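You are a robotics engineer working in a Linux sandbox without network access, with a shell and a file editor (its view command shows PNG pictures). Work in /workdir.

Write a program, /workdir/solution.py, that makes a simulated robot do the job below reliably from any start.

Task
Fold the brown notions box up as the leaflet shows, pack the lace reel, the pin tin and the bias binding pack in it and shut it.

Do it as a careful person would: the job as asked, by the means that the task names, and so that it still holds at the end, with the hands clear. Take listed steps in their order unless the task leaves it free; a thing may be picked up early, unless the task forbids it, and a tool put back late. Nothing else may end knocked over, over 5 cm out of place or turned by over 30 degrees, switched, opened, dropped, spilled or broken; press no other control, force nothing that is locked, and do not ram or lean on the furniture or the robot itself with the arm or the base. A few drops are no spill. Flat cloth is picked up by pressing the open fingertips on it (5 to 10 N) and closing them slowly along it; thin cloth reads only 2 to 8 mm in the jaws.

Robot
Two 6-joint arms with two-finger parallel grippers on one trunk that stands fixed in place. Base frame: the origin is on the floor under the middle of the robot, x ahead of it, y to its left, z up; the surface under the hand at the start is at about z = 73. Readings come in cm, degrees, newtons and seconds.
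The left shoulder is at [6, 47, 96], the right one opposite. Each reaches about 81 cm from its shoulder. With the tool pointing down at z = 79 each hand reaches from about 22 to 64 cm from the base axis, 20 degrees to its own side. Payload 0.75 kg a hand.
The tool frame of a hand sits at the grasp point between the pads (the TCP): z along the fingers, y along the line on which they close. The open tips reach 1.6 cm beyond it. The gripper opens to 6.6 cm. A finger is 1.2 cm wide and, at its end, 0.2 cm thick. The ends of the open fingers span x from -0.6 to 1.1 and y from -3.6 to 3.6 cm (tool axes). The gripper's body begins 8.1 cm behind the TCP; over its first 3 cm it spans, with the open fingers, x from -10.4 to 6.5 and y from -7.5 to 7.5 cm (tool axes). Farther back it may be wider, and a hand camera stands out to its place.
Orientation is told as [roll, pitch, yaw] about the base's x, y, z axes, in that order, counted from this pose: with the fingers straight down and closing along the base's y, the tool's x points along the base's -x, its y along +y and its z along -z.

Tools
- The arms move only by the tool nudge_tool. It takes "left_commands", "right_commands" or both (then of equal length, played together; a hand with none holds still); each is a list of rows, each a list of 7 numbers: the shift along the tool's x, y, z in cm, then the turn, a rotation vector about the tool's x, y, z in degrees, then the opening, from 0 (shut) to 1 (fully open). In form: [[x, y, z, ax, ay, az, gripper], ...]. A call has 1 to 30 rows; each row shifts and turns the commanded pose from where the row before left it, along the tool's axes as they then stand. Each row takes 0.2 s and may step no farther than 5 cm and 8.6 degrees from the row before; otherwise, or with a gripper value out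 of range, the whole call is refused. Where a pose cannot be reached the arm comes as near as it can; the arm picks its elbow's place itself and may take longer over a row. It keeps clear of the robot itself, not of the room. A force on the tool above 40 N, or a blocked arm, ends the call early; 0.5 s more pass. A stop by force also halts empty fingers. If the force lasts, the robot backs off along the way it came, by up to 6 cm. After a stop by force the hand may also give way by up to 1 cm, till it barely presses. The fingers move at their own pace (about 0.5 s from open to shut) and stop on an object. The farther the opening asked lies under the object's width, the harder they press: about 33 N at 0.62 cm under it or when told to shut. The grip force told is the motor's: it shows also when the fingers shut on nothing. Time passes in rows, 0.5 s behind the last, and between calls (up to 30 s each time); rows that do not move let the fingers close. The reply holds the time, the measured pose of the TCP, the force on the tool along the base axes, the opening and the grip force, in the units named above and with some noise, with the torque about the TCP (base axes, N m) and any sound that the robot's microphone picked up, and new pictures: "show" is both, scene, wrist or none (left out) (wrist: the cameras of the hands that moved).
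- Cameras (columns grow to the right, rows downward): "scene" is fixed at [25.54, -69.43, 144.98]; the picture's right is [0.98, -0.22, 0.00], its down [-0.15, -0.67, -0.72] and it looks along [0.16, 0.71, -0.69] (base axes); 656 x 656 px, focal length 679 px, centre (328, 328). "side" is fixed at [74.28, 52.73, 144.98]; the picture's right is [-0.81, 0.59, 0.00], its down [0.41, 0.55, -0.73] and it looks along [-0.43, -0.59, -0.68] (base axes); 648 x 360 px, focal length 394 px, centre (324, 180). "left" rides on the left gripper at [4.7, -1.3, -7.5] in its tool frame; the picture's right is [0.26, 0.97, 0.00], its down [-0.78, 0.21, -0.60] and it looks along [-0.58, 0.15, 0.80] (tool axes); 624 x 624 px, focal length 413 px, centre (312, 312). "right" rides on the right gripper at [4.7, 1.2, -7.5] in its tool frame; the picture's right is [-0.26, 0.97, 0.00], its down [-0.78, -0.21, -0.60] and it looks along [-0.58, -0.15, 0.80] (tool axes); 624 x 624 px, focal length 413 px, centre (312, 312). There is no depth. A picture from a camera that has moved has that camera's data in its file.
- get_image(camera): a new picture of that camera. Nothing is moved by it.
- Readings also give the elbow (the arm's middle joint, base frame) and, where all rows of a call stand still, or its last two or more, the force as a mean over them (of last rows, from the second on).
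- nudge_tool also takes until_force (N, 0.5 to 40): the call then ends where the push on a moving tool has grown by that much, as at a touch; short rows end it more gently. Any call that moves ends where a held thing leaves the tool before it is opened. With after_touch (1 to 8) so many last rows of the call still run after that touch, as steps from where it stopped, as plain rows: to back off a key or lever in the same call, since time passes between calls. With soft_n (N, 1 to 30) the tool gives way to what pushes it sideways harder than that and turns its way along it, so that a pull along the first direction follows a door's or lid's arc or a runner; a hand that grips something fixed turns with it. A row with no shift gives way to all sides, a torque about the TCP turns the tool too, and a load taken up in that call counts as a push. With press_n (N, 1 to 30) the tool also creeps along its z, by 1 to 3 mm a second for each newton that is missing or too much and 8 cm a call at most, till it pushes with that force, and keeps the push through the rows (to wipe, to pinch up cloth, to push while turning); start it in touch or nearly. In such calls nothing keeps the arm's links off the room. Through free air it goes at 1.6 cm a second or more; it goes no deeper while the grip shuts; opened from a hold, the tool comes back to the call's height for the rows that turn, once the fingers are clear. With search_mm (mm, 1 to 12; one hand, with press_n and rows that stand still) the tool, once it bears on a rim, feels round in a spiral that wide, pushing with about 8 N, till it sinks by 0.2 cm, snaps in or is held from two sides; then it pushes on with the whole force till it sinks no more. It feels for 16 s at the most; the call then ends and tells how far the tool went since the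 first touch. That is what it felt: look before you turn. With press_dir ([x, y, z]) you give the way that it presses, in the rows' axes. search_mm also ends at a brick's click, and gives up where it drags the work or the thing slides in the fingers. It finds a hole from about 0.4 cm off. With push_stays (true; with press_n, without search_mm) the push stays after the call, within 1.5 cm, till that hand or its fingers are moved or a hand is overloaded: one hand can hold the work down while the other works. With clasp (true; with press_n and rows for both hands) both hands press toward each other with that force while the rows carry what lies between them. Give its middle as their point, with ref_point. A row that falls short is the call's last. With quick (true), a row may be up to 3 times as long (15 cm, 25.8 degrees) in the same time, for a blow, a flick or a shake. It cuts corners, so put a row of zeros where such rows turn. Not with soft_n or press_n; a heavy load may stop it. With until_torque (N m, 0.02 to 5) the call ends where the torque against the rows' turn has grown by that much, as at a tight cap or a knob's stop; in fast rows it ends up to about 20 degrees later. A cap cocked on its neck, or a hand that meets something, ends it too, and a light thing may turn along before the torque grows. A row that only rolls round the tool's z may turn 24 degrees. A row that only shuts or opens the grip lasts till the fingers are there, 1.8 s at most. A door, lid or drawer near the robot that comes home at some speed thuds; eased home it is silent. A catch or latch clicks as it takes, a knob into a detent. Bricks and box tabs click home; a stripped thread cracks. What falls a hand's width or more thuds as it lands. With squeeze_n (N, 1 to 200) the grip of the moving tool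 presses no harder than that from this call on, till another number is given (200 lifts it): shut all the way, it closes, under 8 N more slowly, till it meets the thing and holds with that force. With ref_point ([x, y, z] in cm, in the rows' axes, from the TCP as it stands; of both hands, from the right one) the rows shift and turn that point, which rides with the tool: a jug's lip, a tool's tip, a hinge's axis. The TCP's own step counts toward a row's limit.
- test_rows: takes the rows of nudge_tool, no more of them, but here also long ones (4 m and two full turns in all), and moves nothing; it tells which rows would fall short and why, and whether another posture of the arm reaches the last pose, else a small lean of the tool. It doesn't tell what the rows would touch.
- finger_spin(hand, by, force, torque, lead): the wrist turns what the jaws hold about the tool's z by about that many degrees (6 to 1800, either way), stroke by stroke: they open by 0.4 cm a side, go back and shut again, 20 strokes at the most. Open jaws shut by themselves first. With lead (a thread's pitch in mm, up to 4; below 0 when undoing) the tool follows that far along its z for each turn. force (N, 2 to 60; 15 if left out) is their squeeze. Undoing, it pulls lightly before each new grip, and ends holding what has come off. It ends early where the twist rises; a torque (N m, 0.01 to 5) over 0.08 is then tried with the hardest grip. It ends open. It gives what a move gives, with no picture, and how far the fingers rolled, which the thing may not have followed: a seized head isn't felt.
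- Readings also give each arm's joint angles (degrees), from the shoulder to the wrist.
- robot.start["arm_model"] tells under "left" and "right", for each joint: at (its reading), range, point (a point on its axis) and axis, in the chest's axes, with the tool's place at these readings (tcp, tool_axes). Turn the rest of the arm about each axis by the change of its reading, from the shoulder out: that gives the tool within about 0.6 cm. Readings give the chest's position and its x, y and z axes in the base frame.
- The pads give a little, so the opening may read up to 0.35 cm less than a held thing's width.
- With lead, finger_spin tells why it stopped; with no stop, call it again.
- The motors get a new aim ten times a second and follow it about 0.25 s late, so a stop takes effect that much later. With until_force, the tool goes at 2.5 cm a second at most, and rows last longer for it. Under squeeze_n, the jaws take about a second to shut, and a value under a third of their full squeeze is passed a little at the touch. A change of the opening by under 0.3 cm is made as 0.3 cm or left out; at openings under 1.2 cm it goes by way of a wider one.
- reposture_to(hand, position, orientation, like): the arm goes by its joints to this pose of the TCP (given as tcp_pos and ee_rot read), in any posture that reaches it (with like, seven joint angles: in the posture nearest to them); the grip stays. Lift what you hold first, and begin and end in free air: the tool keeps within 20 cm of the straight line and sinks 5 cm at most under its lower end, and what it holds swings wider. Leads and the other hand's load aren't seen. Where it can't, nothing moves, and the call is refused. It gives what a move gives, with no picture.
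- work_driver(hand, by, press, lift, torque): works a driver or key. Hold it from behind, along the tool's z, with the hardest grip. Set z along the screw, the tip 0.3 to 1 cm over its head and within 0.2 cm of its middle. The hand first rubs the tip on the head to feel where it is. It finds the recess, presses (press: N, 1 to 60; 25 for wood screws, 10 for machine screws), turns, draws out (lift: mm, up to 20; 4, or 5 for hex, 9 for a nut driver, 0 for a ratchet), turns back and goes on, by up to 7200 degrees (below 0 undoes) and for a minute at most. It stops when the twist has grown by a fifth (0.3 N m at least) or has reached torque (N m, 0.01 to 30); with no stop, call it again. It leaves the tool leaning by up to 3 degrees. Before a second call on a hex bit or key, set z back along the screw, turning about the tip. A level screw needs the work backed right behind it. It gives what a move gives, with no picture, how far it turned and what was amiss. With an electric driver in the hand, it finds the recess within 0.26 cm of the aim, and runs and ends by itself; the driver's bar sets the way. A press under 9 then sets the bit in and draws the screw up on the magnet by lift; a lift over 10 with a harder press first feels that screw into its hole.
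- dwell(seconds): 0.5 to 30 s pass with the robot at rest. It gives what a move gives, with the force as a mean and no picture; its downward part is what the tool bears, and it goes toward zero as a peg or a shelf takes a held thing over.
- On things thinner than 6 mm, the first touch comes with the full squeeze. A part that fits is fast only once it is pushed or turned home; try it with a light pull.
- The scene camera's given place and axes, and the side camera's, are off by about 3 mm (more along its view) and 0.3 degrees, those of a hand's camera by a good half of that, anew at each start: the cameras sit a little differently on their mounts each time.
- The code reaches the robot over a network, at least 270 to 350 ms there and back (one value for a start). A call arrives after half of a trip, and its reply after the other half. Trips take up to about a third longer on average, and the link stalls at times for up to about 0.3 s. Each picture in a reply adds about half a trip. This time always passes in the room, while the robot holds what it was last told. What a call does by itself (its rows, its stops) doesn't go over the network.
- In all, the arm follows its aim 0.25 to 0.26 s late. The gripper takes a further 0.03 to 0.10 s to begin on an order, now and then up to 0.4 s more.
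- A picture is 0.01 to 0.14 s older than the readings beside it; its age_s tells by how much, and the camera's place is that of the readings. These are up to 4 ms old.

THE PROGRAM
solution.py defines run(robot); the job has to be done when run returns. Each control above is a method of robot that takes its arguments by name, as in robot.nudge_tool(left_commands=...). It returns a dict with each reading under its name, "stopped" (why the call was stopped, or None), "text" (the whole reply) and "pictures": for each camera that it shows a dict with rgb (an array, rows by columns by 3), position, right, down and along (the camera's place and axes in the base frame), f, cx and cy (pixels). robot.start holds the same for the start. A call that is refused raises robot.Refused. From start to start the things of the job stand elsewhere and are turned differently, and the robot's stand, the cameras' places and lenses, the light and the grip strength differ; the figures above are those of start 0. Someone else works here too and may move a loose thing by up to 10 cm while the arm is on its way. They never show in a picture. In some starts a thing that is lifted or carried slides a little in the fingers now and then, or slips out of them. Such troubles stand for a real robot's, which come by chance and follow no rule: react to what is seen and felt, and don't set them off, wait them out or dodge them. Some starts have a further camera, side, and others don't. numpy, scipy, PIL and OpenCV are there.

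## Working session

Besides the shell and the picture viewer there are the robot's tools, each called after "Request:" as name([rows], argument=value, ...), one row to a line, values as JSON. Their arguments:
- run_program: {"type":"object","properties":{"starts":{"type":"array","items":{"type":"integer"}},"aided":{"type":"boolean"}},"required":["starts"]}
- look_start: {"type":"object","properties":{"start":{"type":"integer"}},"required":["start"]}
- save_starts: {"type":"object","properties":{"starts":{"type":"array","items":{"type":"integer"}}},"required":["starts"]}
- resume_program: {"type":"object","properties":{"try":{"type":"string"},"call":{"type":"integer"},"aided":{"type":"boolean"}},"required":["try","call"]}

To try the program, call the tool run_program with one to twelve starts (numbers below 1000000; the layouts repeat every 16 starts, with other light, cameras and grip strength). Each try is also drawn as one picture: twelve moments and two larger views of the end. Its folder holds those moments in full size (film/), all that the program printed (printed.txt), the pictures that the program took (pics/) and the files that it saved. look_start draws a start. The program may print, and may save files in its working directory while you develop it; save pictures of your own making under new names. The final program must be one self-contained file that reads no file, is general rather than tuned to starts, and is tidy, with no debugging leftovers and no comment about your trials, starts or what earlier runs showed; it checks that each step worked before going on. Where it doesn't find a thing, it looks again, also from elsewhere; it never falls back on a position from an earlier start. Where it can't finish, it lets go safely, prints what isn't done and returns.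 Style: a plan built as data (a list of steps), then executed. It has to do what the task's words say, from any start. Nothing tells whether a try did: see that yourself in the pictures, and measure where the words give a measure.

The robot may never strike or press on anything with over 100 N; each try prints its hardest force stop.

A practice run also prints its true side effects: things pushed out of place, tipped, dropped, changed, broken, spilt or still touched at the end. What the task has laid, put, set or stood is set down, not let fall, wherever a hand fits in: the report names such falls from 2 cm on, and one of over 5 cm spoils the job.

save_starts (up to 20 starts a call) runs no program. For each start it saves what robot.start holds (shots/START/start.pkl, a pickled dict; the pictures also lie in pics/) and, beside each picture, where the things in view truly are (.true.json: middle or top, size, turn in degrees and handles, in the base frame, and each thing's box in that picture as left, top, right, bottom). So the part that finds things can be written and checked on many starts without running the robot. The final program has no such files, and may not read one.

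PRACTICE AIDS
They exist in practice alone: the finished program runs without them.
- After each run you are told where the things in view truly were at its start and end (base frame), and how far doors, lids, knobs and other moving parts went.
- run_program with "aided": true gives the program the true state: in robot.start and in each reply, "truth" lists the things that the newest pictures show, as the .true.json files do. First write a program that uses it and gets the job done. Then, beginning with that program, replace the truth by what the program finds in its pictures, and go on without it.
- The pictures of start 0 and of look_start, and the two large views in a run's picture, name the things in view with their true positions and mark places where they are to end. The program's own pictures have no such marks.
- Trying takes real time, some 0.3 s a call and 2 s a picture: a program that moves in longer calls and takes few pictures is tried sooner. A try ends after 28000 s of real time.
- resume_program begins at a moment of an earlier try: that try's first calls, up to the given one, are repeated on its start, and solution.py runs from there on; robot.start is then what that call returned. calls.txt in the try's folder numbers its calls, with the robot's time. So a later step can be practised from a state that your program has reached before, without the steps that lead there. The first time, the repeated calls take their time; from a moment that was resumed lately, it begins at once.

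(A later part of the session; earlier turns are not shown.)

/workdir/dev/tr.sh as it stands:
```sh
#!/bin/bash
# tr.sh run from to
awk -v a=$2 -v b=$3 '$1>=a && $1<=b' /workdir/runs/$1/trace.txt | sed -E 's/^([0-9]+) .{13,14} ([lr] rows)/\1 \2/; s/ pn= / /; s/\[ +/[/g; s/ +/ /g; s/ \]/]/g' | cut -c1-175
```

```bash
cd /workdir; dev/tr.sh 128_start51 57 94 | cut -c1-150 | grep -v " l rows" | head -24; echo; dev/tr.sh 128_start48 71 80 | cut -c1-150; echo; dev/tr.sh 128_start54 195 205 | cut -c1-150; cat sheet.py; ls runs/128_start60/pics | sed -n '95,140p' | tr '\n' ' '
```

```text
57 r rows=7 tip=[45.42 -31.06 81.63] off=[0.08 -0.18 -0.04] rot=[-0.1 0. -0.2] F=[-2. -1. 4.] w=6.59 g=0.1 
59 r rows=5 tip=[48.62 -29.92 73.5] off=[-0.2 -0.36 -0.2] rot=[-0.4 0.4 0.] F=[-2. -2. 4.] w=6.59 g=0.0 
60 r rows=7 tip=[48.68 -29.76 73.46] off=[-0.14 -0.2 -0.25] rot=[-0.3 0.2 0.1] F=[-5. -4. 4.] w=4.86 g=8.5 
61 r rows=1 tip=[48.7 -29.67 75.28] off=[-0.13 -0.11 -0.42] rot=[-0.3 0. 0.1] F=[8. 2. -7.] w=4.91 g=0.4 
62 r rows=3 tip=[48.59 -29.71 75.28] off=[-0.23 -0.15 -3.72] rot=[-0.4 0.3 0.1] F=[-1. -1. -0.] w=2.54 g=0.1 stopped in row 1 (right hand): the held 
64 r rows=2 tip=[48.78 -29.7 78.74] off=[-0.04 -0.14 -0.26] rot=[-0.3 0. 0.3] F=[0. 0. -8.] w=0.0 g=12.5 
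65 r rows=0 tip=[48.84 -29.58 79.01] off=[0.02 -0.03 0.01] rot=[0. -0.1 0.1] F=[6. 1. -6.] w=0.0 g=11.9 
66 r rows=2 tip=[51.93 -33.26 79.57] off=[-0.15 -0.28 -0.14] rot=[0. 0.1 -0.3] F=[-10. -3. 2.] w=0.0 g=12.4 
69 r rows=3 tip=[51.45 -33.35 82.24] off=[-0.12 -0.22 -0.42] rot=[-0. 0.6 -0.2] F=[6. 2. -6.] w=0.0 g=12.5 
70 r rows=6 tip=[51.49 -33.31 94.85] off=[-0.09 -0.18 -0.15] rot=[0. 0.3 -0.4] F=[2. 0. -6.] w=0.0 g=13.1 
72 r rows=6 tip=[30.12 -33.06 97.34] off=[0.12 -0.06 -0.06] rot=[0.1 -0. -0.] F=[6. 4. -0.] w=6.56 g=0.1 
75 r rows=6 tip=[37.55 -35.16 95.01] off=[-0.15 -0.05 -0.07] rot=[-0. 0.3 -0.] F=[-7. -2. 0.] w=6.56 g=0.1 
79 r rows=7 tip=[51.43 -32.59 95.07] off=[-0.12 0.07 -0.01] rot=[0.1 0. 0.3] F=[-11. -5. -4.] w=6.56 g=0.1 
84 r rows=8 tip=[30.32 -32.79 97.86] off=[0.32 0.2 0.46] rot=[0.3 -0.1 0.1] F=[7. 3. 2.] w=6.56 g=0.1 
85 r rows=7 tip=[45.14 -31.08 81.75] off=[-0.13 -0.15 0.09] rot=[-0. 0.1 0.1] F=[-6. -3. 2.] w=6.56 g=0.1 
87 r rows=5 tip=[48.48 -29.77 73.49] off=[-0.38 -0.21 -0.21] rot=[-0.2 0.5 0.1] F=[-5. -2. 4.] w=6.56 g=0.1 
88 r rows=7 tip=[48.55 -29.75 73.5] off=[-0.32 -0.19 -0.2] rot=[-0.2 0.4 0.1] F=[-5. -1. 4.] w=4.83 g=9.5 
89 r rows=1 tip=[48.58 -29.73 75.52] off=[-0.29 -0.18 -0.18] rot=[-0.2 0.4 0.1] F=[5. 2. -7.] w=4.94 g=0.0 
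90 r rows=3 tip=[48.55 -29.74 75.55] off=[-0.31 -0.19 -3.45] rot=[-0.2 0.5 0.1] F=[-1. -1. -1.] w=2.46 g=0.0 stopped in row 1 (right hand): the held 
92 r rows=2 tip=[48.68 -29.72 78.67] off=[-0.18 -0.17 -0.33] rot=[-0.1 0.3 0.] F=[0. 0. -7.] w=0.0 g=19.7 
93 r rows=0 tip=[48.86 -29.64 78.89] off=[-0.01 -0.09 -0.11] rot=[-0. 0.1 -0.] F=[1. -0. -7.] w=0.0 g=19.7 
94 r rows=2 tip=[52.03 -33.06 79.53] off=[-0.06 -0.09 -0.17] rot=[0.1 -0. -0.] F=[-9. -2. 2.] w=0.0 g=19.4 

71 l rows=6 tip=[34.38 35.78 94.77] off=[-0.13 0.01 -0.23] rot=[-0. -0. 0.2] F=[1. -1. -4.] w=6.59 g=0.1 
72 l rows=6 tip=[29.99 32.99 97.34] off=[-0.02 -0. -0.06] rot=[-0.2 -0.4 -0.2] F=[-4. 2. -3.] w=6.59 g=0.1 
73 r rows=9 tip=[38.1 -37.02 81.71] off=[0.04 -0.06 0.05] rot=[-0.2 0. -0.1] F=[3. 1. 4.] w=6.59 g=0.1 
75 r rows=5 tip=[41.4 -36.03 73.62] off=[-0.35 -0.26 -0.08] rot=[-0.3 0.7 -0.] F=[-4. -2. 4.] w=6.59 g=0.1 
76 r rows=7 tip=[41.6 -35.92 73.6] off=[-0.17 -0.15 -0.1] rot=[-0.1 0.2 -0.1] F=[-1. -1. 2.] w=0.0 g=11.5 
77 r rows=1 tip=[41.26 -35.95 75.36] off=[-0.48 -0.18 -0.34] rot=[-0.3 1.1 -0.1] F=[-1. -1. -8.] w=0.0 g=11.3 
78 l rows=8 tip=[29.99 32.93 100.34] off=[-0. -0.07 -0.06] rot=[0. 0.1 0.1] F=[2. -1. -6.] w=6.59 g=0.1 
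79 r rows=3 tip=[41.3 -35.94 78.68] off=[0.03 -0.02 0.02] rot=[0. 0.2 -0.1] F=[8. 2. -5.] w=0.0 g=11.6 
80 r rows=7 tip=[41.16 -35.98 94.91] off=[-0.11 -0.05 -0.09] rot=[-0.2 0.1 0.2] F=[0. 0. -6.] w=0.0 g=11.7 

195 l rows=4 tip=[49.08 14.03 76.04] off=[-0.11 -0.01 -0.04] rot=[-0.1 0.2 -0.2] F=[0. -1. 4.] w=6.6 g=0.1 
196 l rows=4 tip=[49.02 14.04 73.84] off=[-0.16 0. -0.05] rot=[0. 0.3 -0.2] F=[-0. 0. 4.] w=6.6 g=0.0 
197 l rows=6 pn=15.0 tip=[49.15 13.99 73.53] off=[-0.04 -0.04 -0.35] rot=[-0.1 -0.1 -0.7] F=[-4. 4. 17.] w=6.6 g=0.0 
198 l rows=5 pn=15.0 tip=[49.33 13.94 73.54] off=[0.42 -0.1 -0.32] rot=[-0.4 -0.8 0.] F=[8. 0. 18.] w=5.8 g=9.5 
199 l rows=8 pn=20.0 tip=[48.97 13.9 74.48] off=[0.41 -0.14 -0.39] rot=[-0.4 -0.7 -0.1] F=[4. 3. 21.] w=5.54 g=6.0 
200 l rows=8 pn=20.0 tip=[48.63 13.87 75.03] off=[0.75 -0.18 -0.6] rot=[-0.7 -1.9 0.2] F=[3. 3. 21.] w=4.78 g=23.3 
201 l rows=15 tip=[48.64 13.85 75.07] off=[-2.36 -0.16 -4.21] rot=[-1.1 -45.7 0.3] F=[-0. -0. 1.] w=4.73 g=11.2 stopped in row 2 (left hand): the forc
202 r rows=2 tip=[38.74 -14.15 73.57] off=[0.15 -0.05 0.05] rot=[0.6 0.1 -1.6] F=[-4. -6. 23.] w=6.6 g=0.0 
203 l rows=8 tip=[46.32 13.9 76.8] off=[-0.17 -0.01 -0.36] rot=[0.3 0.3 0.] F=[7. -7. -8.] w=6.55 g=0.0 
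204 l rows=7 tip=[46.2 13.98 94.65] off=[-0.28 0.07 -0.34] rot=[0.6 0.3 -0.1] F=[1. 0. -7.] w=6.55 g=0.0 
205 l rows=0 tip=[46.37 13.99 94.8] off=[-0.12 0.1 -0.19] rot=[0.1 0.5 0.] F=[-1. -1. -6.] w=6.55 g=0.1 
import sys,glob,cv2,numpy as np
from PIL import Image
# sheet.py run pattern cols size [from to]
run,pat,cols,sz=sys.argv[1],sys.argv[2],int(sys.argv[3]),int(sys.argv[4])
d=glob.glob(f'/workdir/runs/{int(run):03d}_*')[0] if run.isdigit() else run
fs=sorted(f for p in pat.split(',') for f in glob.glob(f'{d}/pics/*{p}*.png'))
if len(sys.argv)>5: fs=[f for f in fs if int(sys.argv[5])<=int(f.split('/')[-1].split('_')[0])<=int(sys.argv[6])]
ims=[]
for f in fs:
    a=np.array(Image.open(f).convert('RGB')); k=sz/max(a.shape[:2]); a=cv2.resize(a,None,fx=k,fy=k,interpolation=cv2.INTER_AREA)
    o=np.zeros((sz,sz,3),np.uint8); o[:a.shape[0],:a.shape[1]]=a[:sz,:sz]; cv2.putText(o,f.split('/')[-1][:-4],(3,14),0,.5,(255,255,0),1); ims.append(o)
while len(ims)%cols: ims.append(ims[0]*0)
Image.fromarray(np.vstack([np.hstack(ims[i:i+cols]) for i in range(0,len(ims),cols)])).save('/workdir/tmp/s.png')
273_right.json 273_right.png 281_right.json 281_right.png 288_right.json 288_right.png 290_right.json 290_right.png 307_right.json 307_right.png 319_right.json 319_right.png 327_right.json 327_right.png 335_right.json 335_right.png 340_right.json 340_right.png 354_left.json 354_left.png 367_right.json 367_right.png 385_right.json 385_right.png 390_right.json 390_right.png 392_right.json 392_right.png 406_left.json 406_left.png 414_left.json 414_left.png 429_left.json 429_left.png 437_left.json 437_left.png 452_left.json 452_left.png 461_left.json 461_left.png 469_right.json 469_right.png 473_left.json 473_left.png 477_left.json 477_left.png 
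```

```bash
cd /workdir; cat src/70_front.py
```

```text
# ---------------------------------------------------------------------------------- holding the blank

HOLD = 16.0


def pressing(arm, point, force=(0, 0, 0), direction=None):
    """Both open fingertips on a point of the card, with the hand leaning away from the other one."""
    def plan(lean):
        axes = leaning(bearing(arm, point) if direction is None else direction, lean)
        return [fingertip(point, axes, corner=low_corner(axes), force=force).opened(OPEN)]

    return plan(least_lean(arm, plan, sorted(range(0, 50, 3), key=lambda lean: abs(lean - 25))))[0]


def hold_lid(job):
    """Press the far end of the flat lid on the table, so that the blank stays where it is."""
    arm, point = job.back, job.box.point("flap", 0, 26.5, SKIN)
    if job.holding.get(arm) != "flap" or arm.reading("ft_force")[2] < HOLD - 4:
        arm.drifted |= job.holding.get(arm) == "flap"
        arm.travel(pressing(arm, point).raised(1), 78)
        arm.go(pressing(arm, point), step=1)
        arm.bear_down(partial(pressing, arm, point), HOLD)
        job.holding[arm] = "flap"


def slide_blank(job):
    """Slide the blank to its station under the fingertips of both hands. The one that goes farther presses harder."""
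    if job.back not in job.holding:
        look(job, job.back, job.box.point("lid", 0, 20), distance=24)
    start, wanted = job.box, job.front_station - job.box.place
    wanted[2] = wrap(wanted[2])
    size = np.linalg.norm(wanted * [1, 1, 0.2])
    change, shares, tracks = wanted * min(1 / job.traction, 1 + 2.5 / size), np.linspace(0, 1, 5), {}
    for arm, v in ((job.back, 20), (job.front, -5 if start["left side"] + start["right side"] < 10 else 1)):
        u = min(span(6, 1), key=lambda u: abs(u) + 3 * max(0, 34 - start.point("floor", u, v)[0]))
        tracks[arm] = [start.moved(start.place + share * change).point("floor", u, v, SKIN) for share in shares]
    ways, longest = {}, max(np.linalg.norm(points[-1] - points[0]) for points in tracks.values())
    for arm, points in tracks.items():
        directions, shift = bearing(arm, points[2]) + (shares - 0.5) * change[2], points[-1] - points[0]
        first, last = (partial(pressing, arm, points[end], direction=directions[end]) for end in (0, -1))
        job.holding.pop(arm, None)
        arm.travel(first().raised(1.0), 81)
        arm.go(first(), step=1)
        force = arm.bear_down(first, 5 + 9 * np.linalg.norm(shift) / longest)
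        sliding = force * (UP - 0.55 * shift / max(0.5, np.linalg.norm(shift)))
        ways[arm] = [*map(partial(pressing, arm), points, [sliding] * 5, directions), *[last(sliding)] * 3,
                     last(max(force, 10) * UP)]
    job.link.move(ways, step=1.2)
    job.holding[job.back] = "lid"
    job.box = start.moved(start.place + wanted)
    look(job, job.front, job.box.point("floor", 0, -5), distance=25)
    meant = tracks[job.front][-1] - tracks[job.front][0]
    made = job.box.point("floor", u, v) - start.point("floor", u, v)
    job.traction = np.clip(made @ meant / (meant @ meant + 0.01), 0.4, 1)


def stands_at(job, place, slack=1.0):
    error = job.box.place - place
    return abs(error[0]) < 0.6 * slack and abs(error[1]) < 1.2 * slack and abs(wrap(error[2])) < 4 * slack


def hold_blank(job, slack=2.5):
    """Hold the blank, after bringing it back to its station if it has strayed."""
    for _ in range(3):
        if not stands_at(job, job.front_station, 1 if job.troubled else slack):
            slide_blank(job)
    hold_lid(job)


# ---------------------------------------------------------------------------------- creases on the table

INNER, OUTER = -1, 1


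class Crease:
    """A hand at work on a crease that lies level. The jaws close across the crease, the tool rolls
    about it, inward, and it leans along it as far as the reach asks for."""

    def __init__(self, box, arm, name, shift=np.zeros(3), rolls=(0, 25, 52)):
        origin, outward = box.hinge(name)
        self.origin, self.outward = origin + shift, unit(outward * [1, 1, 0])
        self.sense = 1 if tool_axes(-UP, self.outward)[:, 0] @ (arm.shoulder - origin) > 0 else -1
        self.length = PANELS[name].length

        def plan(lean):
            self.lean = lean
            return [self.aim(self.point(2, 0), -4)] + [self.aim(self.polar(90 + roll, 3), roll) for roll in rolls]

        self.lean = least_lean(arm, plan)

    def axes(self, roll):
        return (turn(np.cross(self.outward, UP) * roll) @ tool_axes(-UP, self.sense * self.outward)
                @ turn(-Y * self.lean))

    def point(self, out, up):
        return self.origin + out * self.outward + up * UP

    def polar(self, angle, radius, gap=0.0):
        """The point of a panel at this angle, a gap off its middle plane on the outer side."""
        return self.point(radius * cos(angle) + gap * sin(angle), radius * sin(angle) - gap * cos(angle))

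    def aim(self, point, roll, width=0.0, finger=0, force=(0, 0, 0)):
        return fingertip(point, self.axes(roll), width, finger * self.sense, 0.6 * (self.lean > 0), force)

    def planted(self, roll, width, out, up, opening=None, inward=0.0):
        """The inner fingertip over the card's face, with the arm pushing inward."""
        aim = self.aim(self.point(out, SKIN + up), roll, width, INNER, inward * self.outward)
        return aim if opening is None else aim.opened(opening)

    def tip_heights(self, arm):
        """How high the inner and the outer fingertip truly are."""
        position, axes, width, _ = arm.pose()
        return [(position + axes @ [0.6 * (self.lean > 0), finger * self.sense * width / 2, TIP])[2]
                for finger in (INNER, OUTER)]


def catch_flat_edge(arm, crease):
    """Set one fingertip on the card and the other on the table against the panel's edge, and squeeze."""
    def outer(roll, width, beyond):
        return crease.aim(crease.point(crease.length + beyond, SKIN + 0.1), roll, width, OUTER)

    touching = crease.planted(1, OPEN, crease.length + 0.45 - OPEN, 0.3)
    arm.travel(touching.raised(1.2), 76)
    arm.go(touching, step=0.6)
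    arm.steady = True
    arm.press(5, *[touching] * 5)
    card, roll = crease.tip_heights(arm)[0], -4.5
    arm.press(3, *[outer(roll, OPEN, 0.45)] * 6)
    table = crease.tip_heights(arm)[1]
    arm.press(3, *[outer(roll, OPEN - 0.4, -0.2)] * 4)
    for attempt in range(5):
        inner_gap, outer_gap = np.subtract(crease.tip_heights(arm), (card, table))
        if attempt and inner_gap < 0.01 and outer_gap < 0.07:
            break
        roll += np.degrees((inner_gap - max(0, outer_gap - 0.04)) / OPEN) + 0.15 * (inner_gap > 0)
        arm.press(16, *[outer(roll, OPEN - 0.4, -0.1)] * 5)
    width = OPEN - 0.6
    out, up = crease.length - 0.4 - width, 0.1 - width * sin(roll)
    arm.press(20, *[crease.planted(roll, width, out, up, width - 0.5, 6)] * 4, squeeze_n=12)
    return roll, out, up


def catch_raised_edge(arm, crease, angle):
    """Set one fingertip on the card and the other finger against the panel's raised edge, and squeeze."""
    roll = max(-1, np.degrees((crease.length * sin(angle) - 1.1) / OPEN))
    out, up = crease.length * cos(angle) + 0.45 - OPEN, 0.3
    touching = crease.planted(roll, OPEN, out, up)
    arm.travel(touching.raised(2.2), 77)
    arm.go(touching, step=0.6)
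    arm.steady = True
    arm.press(15, *[touching] * 6)
    arm.press(15, *[crease.planted(roll, OPEN - 0.6, out, up, OPEN - 1.2, 6)] * 4, squeeze_n=12)
    return roll, out, up


def pinch_up(job, arm, name, crease, angle):
    """Lift a panel's edge by rolling the hand about a fingertip that holds the card down behind the crease."""
    flat = angle < 3
    roll, out, up = catch_flat_edge(arm, crease) if flat else catch_raised_edge(arm, crease, angle)
    goal, width = min(max(44, angle + 48), 70), arm.width + 0.1
    behind = width - crease.length * cos(angle)

    def chord(angle):
        along, across = behind + crease.length * cos(angle), crease.length * sin(angle)
        return np.hypot(along, across) - 0.1, atan(across, along)

    offset = roll - chord(angle)[1]
    for half in np.split(np.linspace(angle, goal, 17)[1:], 2):
        arm.press(20, *(crease.planted(offset + slope, width, out, up + 0.2 * sin(offset + slope),
                                       chord(half[-1])[0] - 0.6, 6) for width, slope in map(chord, half)))
    roll, width, arm.steady = offset + chord(goal)[1], arm.width, False
    arm.go(crease.planted(roll, width, out, up + 0.2, width - 0.5), *[crease.planted(roll, width + 0.5, out, up + 0.2)] * 2,
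           crease.planted(roll, width + 0.5, out, up + 1.5), crease.planted(roll, OPEN, -1, up + 2.5),
           crease.planted(0, OPEN, -1, 5.5))
    job.box = job.box.bent({name: sprung_back(goal - 4)})


def sprung_back(angle):
    """Roughly where a crease comes to rest that has been bent this far."""
    return 0.585 * (angle - 13)


def let_go(arm, lift=4.0):
    """Open slowly, so that the card springs back without a jerk, and lift."""
    aim = arm.aim().free()
    arm.go(*(aim.opened(width) for width in (2, 3, 4.5, 6, OPEN)), aim.opened(OPEN).raised(lift))


def take_by_faces(arm, crease, angle, roll):
    """Shut the jaws on a half raised panel, which stands it up along the fingers. Gives the grip's depth."""
    depth = min(2.4, (crease.length * sin(angle) - 0.45) / cos(roll))

    def closing(angle, play=0.0):
        edge, slope = crease.polar(angle, crease.length, SKIN), angle - roll
        width = min(depth * cos(slope) + 0.3, (crease.length * cos(slope) + 0.35) * sin(slope)) / sin(slope)
        tip = edge + crease.origin - crease.polar(90 + roll, depth)
        aim = crease.aim(tip + play * crease.outward, roll, width + 2 * play, OUTER)
        return aim if play else aim.opened(width - 0.3 if width > 1.6 else 0)

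    arm.travel(closing(angle, 1.1), 80)
    arm.go(*map(closing, np.linspace(angle, 90 + roll, 9)), *[closing(90 + roll)] * 2, squeeze_n=30)
    return depth


def bend_over(job, arm, name, crease, angle):
    """Take a half raised panel by its faces and bend it well past upright."""
    depth = take_by_faces(arm, crease, angle, 0)
    rolls = [*range(0, 51, 10), *range(40, -1, -10)]
    arm.go(*(crease.aim(crease.polar(90 + roll, crease.length - depth), roll) for roll in rolls), squeeze_n=200)
    let_go(arm)
    job.box = job.box.bent({name: sprung_back(138)})


def crush(job, arm, name, crease, angle):
    """Push a raised side down inward with the shut fingertips, as far as its ears allow."""
    def pushing(angle, gap, force=0.0):
        return crease.aim(crease.polar(angle, 4.2, SKIN + gap), 0, force=force * (crease.polar(angle, 0, 1) - crease.origin))

    arm.travel(pushing(angle, 1.3), 81)
    arm.go(*(pushing(angle, 0.3, 3) for angle in (90, 105, 120, 135)), step=1)
    arm.press(18, *[pushing(142, 0.1, 4)] * 8, way=-0.8 * UP - 0.6 * crease.outward, push_stays=False)
    arm.go(*(pushing(angle, 1) for angle in (135, 120, 105, 90, 80)), pushing(75, 2), pushing(75, 2).raised(3), step=1)
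    job.box = job.box.bent({name: sprung_back(150)})


def raise_side(job, name):
    """Take a side one stage further toward upright."""
    close_to_body = job.box[name] < 24 and job.box.hinge(name)[0][0] < 29.05
    hold_blank(job, 1 if close_to_body else 2.5)
    arm = job.front

    def crease():
        return Crease(job.box, arm, name, -2 * job.box.backward)

    def inspect():
        ears = [ear for ear in PANELS if PANELS[ear].parent == name and job.box[name] > 70]
        look(job, arm, crease().point(1, 1), name, *ears, axes=crease().axes(22 * (job.box[name] > 50)), distance=24)

    if job.box[name] < 3:
        inspect()
    angle = job.box[name]
    (pinch_up if angle < 24 else bend_over if angle < 55 else crush)(job, arm, name, crease(), angle)
    inspect()


def finger_reach(axes, way, depth):
    """How far the shut fingers stand out from their tip in a direction, down to a depth from the tip."""
    x, y, z = way @ axes
    return max(abs(x) * (0.6 + 0.33 * d) + abs(y) * (0.2 + 0.43 * d) - z * d for d in (0, depth))


def ear_point(box, name, distance, height, gap):
    """A point by an ear, at a distance from its hinge and a height above the floor."""
    return box.outside(name, distance, gap, height * np.sign(PANELS[name].hinge[0] * PANELS[name].outward[1]))


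def turn_ear(job, arm, name):
    """Take an ear by its faces and turn it in, far enough for it to spring back to about square."""
    box = job.box.bent({PANELS[name].parent: 87})
    angles = np.linspace(box[name], 152 if "front" in name else 160, 21)

    def holding(lean, sense, angle, width=0.0):
        bent = box.bent({name: angle})
        ahead, point = bent.frame(name)[0] @ PANELS[name].outward, ear_point(bent, name, 4.1, 2.8, -SKIN)
        axes = leaning(atan(ahead[1], ahead[0]), min(lean, 12)) @ turn(UP * sense)
        return fingertip(point, turn(heading(bearing(arm, point) - 90) * max(0, lean - 12)) @ axes).opened(width)

    holding = partial(holding, *least_lean(
        arm, lambda choice: [holding(*choice, angle) for angle in angles],
        itertools.product((0, 6, 12, 15, 18, 21), (180, 0)), 58.3))
    arm.travel(holding(angles[0], 4.5), 81)
    arm.go(*[holding(angles[0])] * 4, *map(holding, angles), holding(angles[-1]), spin=8.2, squeeze_n=200)
    arm.go(*map(holding, np.linspace(angles[-1], 90, 10)), *[holding(90, 2.5)] * 3, holding(90, 2.5).raised(4), spin=8.2)
    job.box = job.box.bent({name: sprung_back(angles[-1])})


def sweep_ear(job, arm, name):
    """Push a half folded ear right back against its side with the shut fingertips."""
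    box = job.box

    def pushing(lean, angle, gap=0.0, force=0.0):
        bent = box.bent({name: angle})
        axes = arm_axes(arm, box.outside(name, 0), lean)
        reach = finger_reach(axes, bent.normal(name), 1.4)
        return fingertip(ear_point(bent, name, 3.6, 3.1, reach + gap), axes, force=-force * bent.normal(name))

    lean = least_lean(arm, lambda lean: [pushing(lean, angle) for angle in (box[name], 90, 170)], stretch=57.5)
    arm.travel(pushing(lean, box[name], 1.0))
    arm.go(*(pushing(lean, angle, 0, 1.5) for angle in np.linspace(box[name], 176, 10)), pushing(lean, 176, 0, 5),
           *(pushing(lean, angle, 0.3) for angle in np.linspace(176, 90, 6)), pushing(lean, 80, 1.0), step=1.5)
    job.box = box.bent({name: sprung_back(172)})


def fold_ear(job, name):
    hold_blank(job)
    arm = job.front
    turn_ear(job, arm, name)
    look(job, arm, job.box.outside(name, 4), PANELS[name].parent, name, distance=26, swing=100)
```

```bash
cd /workdir; python3 sheet.py runs/128_start60 left 4 312 470 545; ls runs/128_start60/pics | awk -F_ '$1>=470 && $1<=700' | grep png | tr '\n' ' '; dev/tr.sh 128_start52 115 133 | grep " r rows"| cut -c1-130; echo; dev/tr.sh 128_start61 133 168 | grep " r rows"| cut -c1-130
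```

```text
473_left.png 477_left.png 479_right.png 481_left.png 483_right.png 485_scene.png 486_side.png 490_left.png 494_left.png 496_right.png 498_left.png 500_right.png 501_scene.png 502_side.png 506_left.png 510_left.png 512_right.png 514_left.png 516_right.png 517_scene.png 518_side.png 522_left.png 528_left.png 532_right.png 536_left.png 538_right.png 540_left.png 542_right.png 543_scene.png 544_side.png 548_left.png 552_left.png 554_right.png 556_left.png 558_right.png 559_scene.png 560_side.png 564_left.png 568_left.png 570_right.png 572_left.png 574_right.png 575_scene.png 576_side.png 580_left.png 584_left.png 586_right.png 588_left.png 590_right.png 591_scene.png 592_side.png 596_left.png 602_left.png 606_right.png 610_left.png 612_right.png 614_left.png 616_right.png 617_scene.png 618_side.png 622_left.png 626_left.png 628_right.png 630_left.png 632_right.png 633_scene.png 634_side.png 638_left.png 642_left.png 644_right.png 646_left.png 648_right.png 649_scene.png 650_side.png 654_left.png 658_left.png 660_right.png 662_left.png 664_right.png 665_scene.png 666_side.png 670_left.png 681_left.png 685_right.png 696_right.png 115 r rows=5 pn=15.0 tip=[28.36 -16.73 73.33] off=[0.18 -0.13 -0.34] rot=[0.1 -0. -1.1] F=[-12. -11. 19.] w=5.21 g=0.0 
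116 r rows=8 pn=20.0 tip=[28.98 -16.77 74.12] off=[0.22 -0.17 -0.56] rot=[-0.1 -0.2 -1.1] F=[-13. -11. 22.] w=4.26 g=0.0 
117 r rows=8 pn=20.0 tip=[29.58 -16.78 74.79] off=[0.2 -0.18 -0.72] rot=[-0.7 0.3 -1.] F=[-15. -11. 21.] w=4.03 g=0.0 
118 r rows=15 tip=[27.48 -16.49 77.12] off=[0.12 0.12 -1.68] rot=[-0.1 0.3 -0.1] F=[6. 8. -4.] w=6.61 g=0.1 
119 r rows=3 tip=[27.55 -16.63 80.33] off=[0.18 -0.02 -1.67] rot=[-0. -0.1 -0.1] F=[1. 0. -7.] w=6.61 g=0.0 
120 r rows=0 tip=[27.34 -16.67 81.89] off=[-0.03 -0.06 -0.11] rot=[-0.1 -0.1 -0.1] F=[0. -0. -7.] w=6.61 g=0.1 
121 r rows=2 tip=[28.72 -21.47 87.09] off=[0.05 0. 0.03] rot=[0.1 -0.1 0.1] F=[6. 6. -3.] w=6.61 g=0.0 
123 r rows=5 tip=[28.02 -16.93 75.75] off=[-0.17 -0.29 -0.11] rot=[-0.5 0.3 -0.1] F=[-4. -5. 3.] w=6.61 g=0.0 
124 r rows=4 tip=[28.13 -16.74 73.66] off=[-0.07 -0.1 -0.01] rot=[-0.1 -0. 0.] F=[-0. -1. 4.] w=6.61 g=0.0 
125 r rows=6 pn=15.0 tip=[28.17 -16.7 73.31] off=[-0.03 -0.07 -0.35] rot=[-0. -0.2 -1.2] F=[-3. -5. 10.] w=6.52 g=0.0 
126 r rows=5 pn=15.0 tip=[28.79 -16.74 73.29] off=[0.28 -0.12 -0.37] rot=[0.5 -0.3 -1.1] F=[-10. -7. 16.] w=5.18 g=0.0 
127 r rows=8 pn=20.0 tip=[29.41 -16.75 74.08] off=[0.31 -0.14 -0.59] rot=[0. -0.4 -1.1] F=[-13. -10. 22.] w=4.23 g=0.1 
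128 r rows=8 pn=20.0 tip=[30. -16.77 74.79] off=[0.3 -0.16 -0.71] rot=[-0.6 0. -0.9] F=[-13. -10. 21.] w=4.06 g=0.0 
129 r rows=15 tip=[27.64 -16.58 77.17] off=[-0.04 0.06 -1.63] rot=[-0.1 0.3 0.1] F=[5. 8. -5.] w=6.61 g=0.0 
130 r rows=3 tip=[27.63 -16.7 80.33] off=[-0.06 -0.06 -1.67] rot=[0. 0.1 0.1] F=[-0. 1. -7.] w=6.61 g=0.1 
131 r rows=0 tip=[27.63 -16.72 81.92] off=[-0.06 -0.09 -0.08] rot=[-0. 0.1 0.1] F=[0. 1. -7.] w=6.61 g=0.0 
132 r rows=2 tip=[29.01 -21.44 87.01] off=[-0.03 0.06 -0.05] rot=[-0.1 -0.1 0.] F=[6. 7. -3.] w=6.61 g=0.1 

133 r rows=4 tip=[27.79 -16.16 73.35] off=[0.07 -0.21 -0.19] rot=[-0.5 -0.2 -0.2] F=[-1. -2. 4.] w=6.56 g=0.0 
134 r rows=6 pn=15.0 tip=[27.82 -16.08 73.21] off=[0.1 -0.14 -0.33] rot=[-0.1 -0.1 -1.3] F=[-4. -5. 11.] w=6.53 g=0.1 
135 r rows=5 pn=15.0 tip=[28.02 -16.1 73.23] off=[0. -0.15 -0.32] rot=[-0.1 -0.2 -1.1] F=[-15. -10. 18.] w=6.15 g=10.1 
136 r rows=8 pn=20.0 tip=[28.46 -16.13 74.14] off=[0.31 -0.18 -0.42] rot=[-0.3 -0.5 -1.1] F=[-14. -11. 24.] w=5.54 g=0.1 
137 r rows=8 pn=20.0 tip=[29.16 -16.14 74.86] off=[0.42 -0.18 -0.54] rot=[-0.8 -0.2 -1.3] F=[-13. -9. 21.] w=4.97 g=0.1 
138 r rows=14 tip=[27.47 -15.81 77.36] off=[0.18 0.12 -1.44] rot=[0. 0.1 -0.4] F=[5. 8. -5.] w=6.57 g=0.2 
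139 r rows=3 tip=[27.49 -15.93 80.38] off=[0.2 0. -1.62] rot=[-0.3 0.2 -0.2] F=[-1. -0. -8.] w=6.57 g=0.1 
140 r rows=0 tip=[27.23 -16.07 81.84] off=[-0.06 -0.13 -0.16] rot=[-0.3 0.3 0.2] F=[1. -0. -7.] w=6.57 g=0.0 
141 r rows=2 tip=[28.43 -20.56 87.19] off=[-0.04 0.26 0.13] rot=[0.2 -0. -0.] F=[6. 7. -2.] w=6.57 g=0.0 
143 r rows=2 tip=[28.39 -20.72 87.21] off=[-0.12 0.11 0.15] rot=[-0. 0.2 0.] F=[4. 5. -1.] w=6.57 g=0.0 
145 r rows=4 tip=[27.58 -16.07 75.88] off=[-0.12 -0.13 0.13] rot=[-0. 0.1 -0.1] F=[-2. -4. 4.] w=6.57 g=0.2 
146 r rows=4 tip=[27.57 -16.14 73.42] off=[-0.14 -0.19 -0.12] rot=[-0.3 0.1 -0.3] F=[-3. -3. 4.] w=6.57 g=0.2 
147 r rows=6 pn=15.0 tip=[27.63 -16.08 73.23] off=[-0.09 -0.13 -0.31] rot=[-0.2 -0.1 -1.3] F=[-5. -8. 11.] w=6.53 g=0.0 
148 r rows=5 pn=15.0 tip=[27.93 -16.08 73.22] off=[-0.08 -0.12 -0.32] rot=[-0.2 -0.2 -1.3] F=[-14. -10. 17.] w=5.9 g=9.4 
149 r rows=8 pn=20.0 tip=[28.39 -16.14 74.16] off=[0.12 -0.18 -0.41] rot=[-0.3 -0.5 -0.9] F=[-13. -9. 20.] w=5.33 g=0.1 
150 r rows=8 pn=20.0 tip=[29.13 -16.14 74.81] off=[0.29 -0.18 -0.61] rot=[-0.6 -0.4 -1.2] F=[-14. -10. 22.] w=4.63 g=0.2 
151 r rows=14 tip=[27.26 -15.82 77.36] off=[-0.08 0.11 -1.44] rot=[-0.1 0.3 -0.1] F=[6. 7. -5.] w=6.59 g=0.0 
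152 r rows=3 tip=[27.21 -16.04 80.52] off=[-0.14 -0.1 -1.48] rot=[-0.3 0.1 -0.] F=[1. 1. -6.] w=6.59 g=0.1 
153 r rows=0 tip=[27.23 -16.01 81.85] off=[-0.11 -0.07 -0.15] rot=[-0.4 0.1 0.3] F=[0. -0. -6.] w=6.59 g=0.1 
154 r rows=2 tip=[28.5 -20.84 87.31] off=[-0.04 -0.02 0.25] rot=[0.3 -0.1 0.1] F=[6. 8. -3.] w=6.59 g=0.2 
156 r rows=2 tip=[28.48 -20.98 87.33] off=[-0.11 -0.1 0.27] rot=[0.2 0. 0.1] F=[5. 6. -1.] w=6.59 g=0.0 
158 r rows=4 tip=[27.68 -16.23 75.87] off=[-0.08 -0.26 0.13] rot=[0.1 0. -0.2] F=[-0. -0. 4.] w=6.59 g=0.0 
159 r rows=4 tip=[27.6 -16.36 73.43] off=[-0.16 -0.38 -0.11] rot=[-0.3 0.2 0.] F=[-2. -4. 5.] w=6.59 g=0.0 
160 r rows=6 pn=15.0 tip=[27.67 -16.22 73.23] off=[-0.09 -0.24 -0.31] rot=[-0.1 -0.1 -1.3] F=[-5. -7. 11.] w=6.54 g=0.1 
161 r rows=5 pn=15.0 tip=[27.99 -16.26 73.23] off=[-0.07 -0.27 -0.32] rot=[-0.2 -0.1 -1.2] F=[-13. -11. 18.] w=5.92 g=9.7 
162 r rows=8 pn=20.0 tip=[28.4 -16.26 74.18] off=[0.1 -0.27 -0.39] rot=[-0.4 -0.3 -1.] F=[-14. -9. 20.] w=5.35 g=0.1 
163 r rows=8 pn=20.0 tip=[29.19 -16.3 74.83] off=[0.31 -0.32 -0.59] rot=[-0.6 -0.2 -1.4] F=[-13. -9. 21.] w=4.66 g=0.1 
164 r rows=14 tip=[27.36 -15.94 77.27] off=[-0.03 0.03 -1.53] rot=[0.1 0.4 0.] F=[6. 8. -5.] w=6.56 g=0.0 
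165 r rows=3 tip=[27.34 -16.18 80.37] off=[-0.06 -0.21 -1.63] rot=[-0.2 0.1 0.] F=[-0. -0. -6.] w=6.56 g=0.1 
166 r rows=0 tip=[27.3 -16.08 81.84] off=[-0.1 -0.11 -0.16] rot=[-0.2 0.2 0.1] F=[-1. 0. -7.] w=6.56 g=0.1 
167 r rows=2 tip=[28.69 -20.75 87.09] off=[0.09 0.11 0.03] rot=[0.1 -0. -0.1] F=[6. 8. -3.] w=6.56 g=0.0 
```

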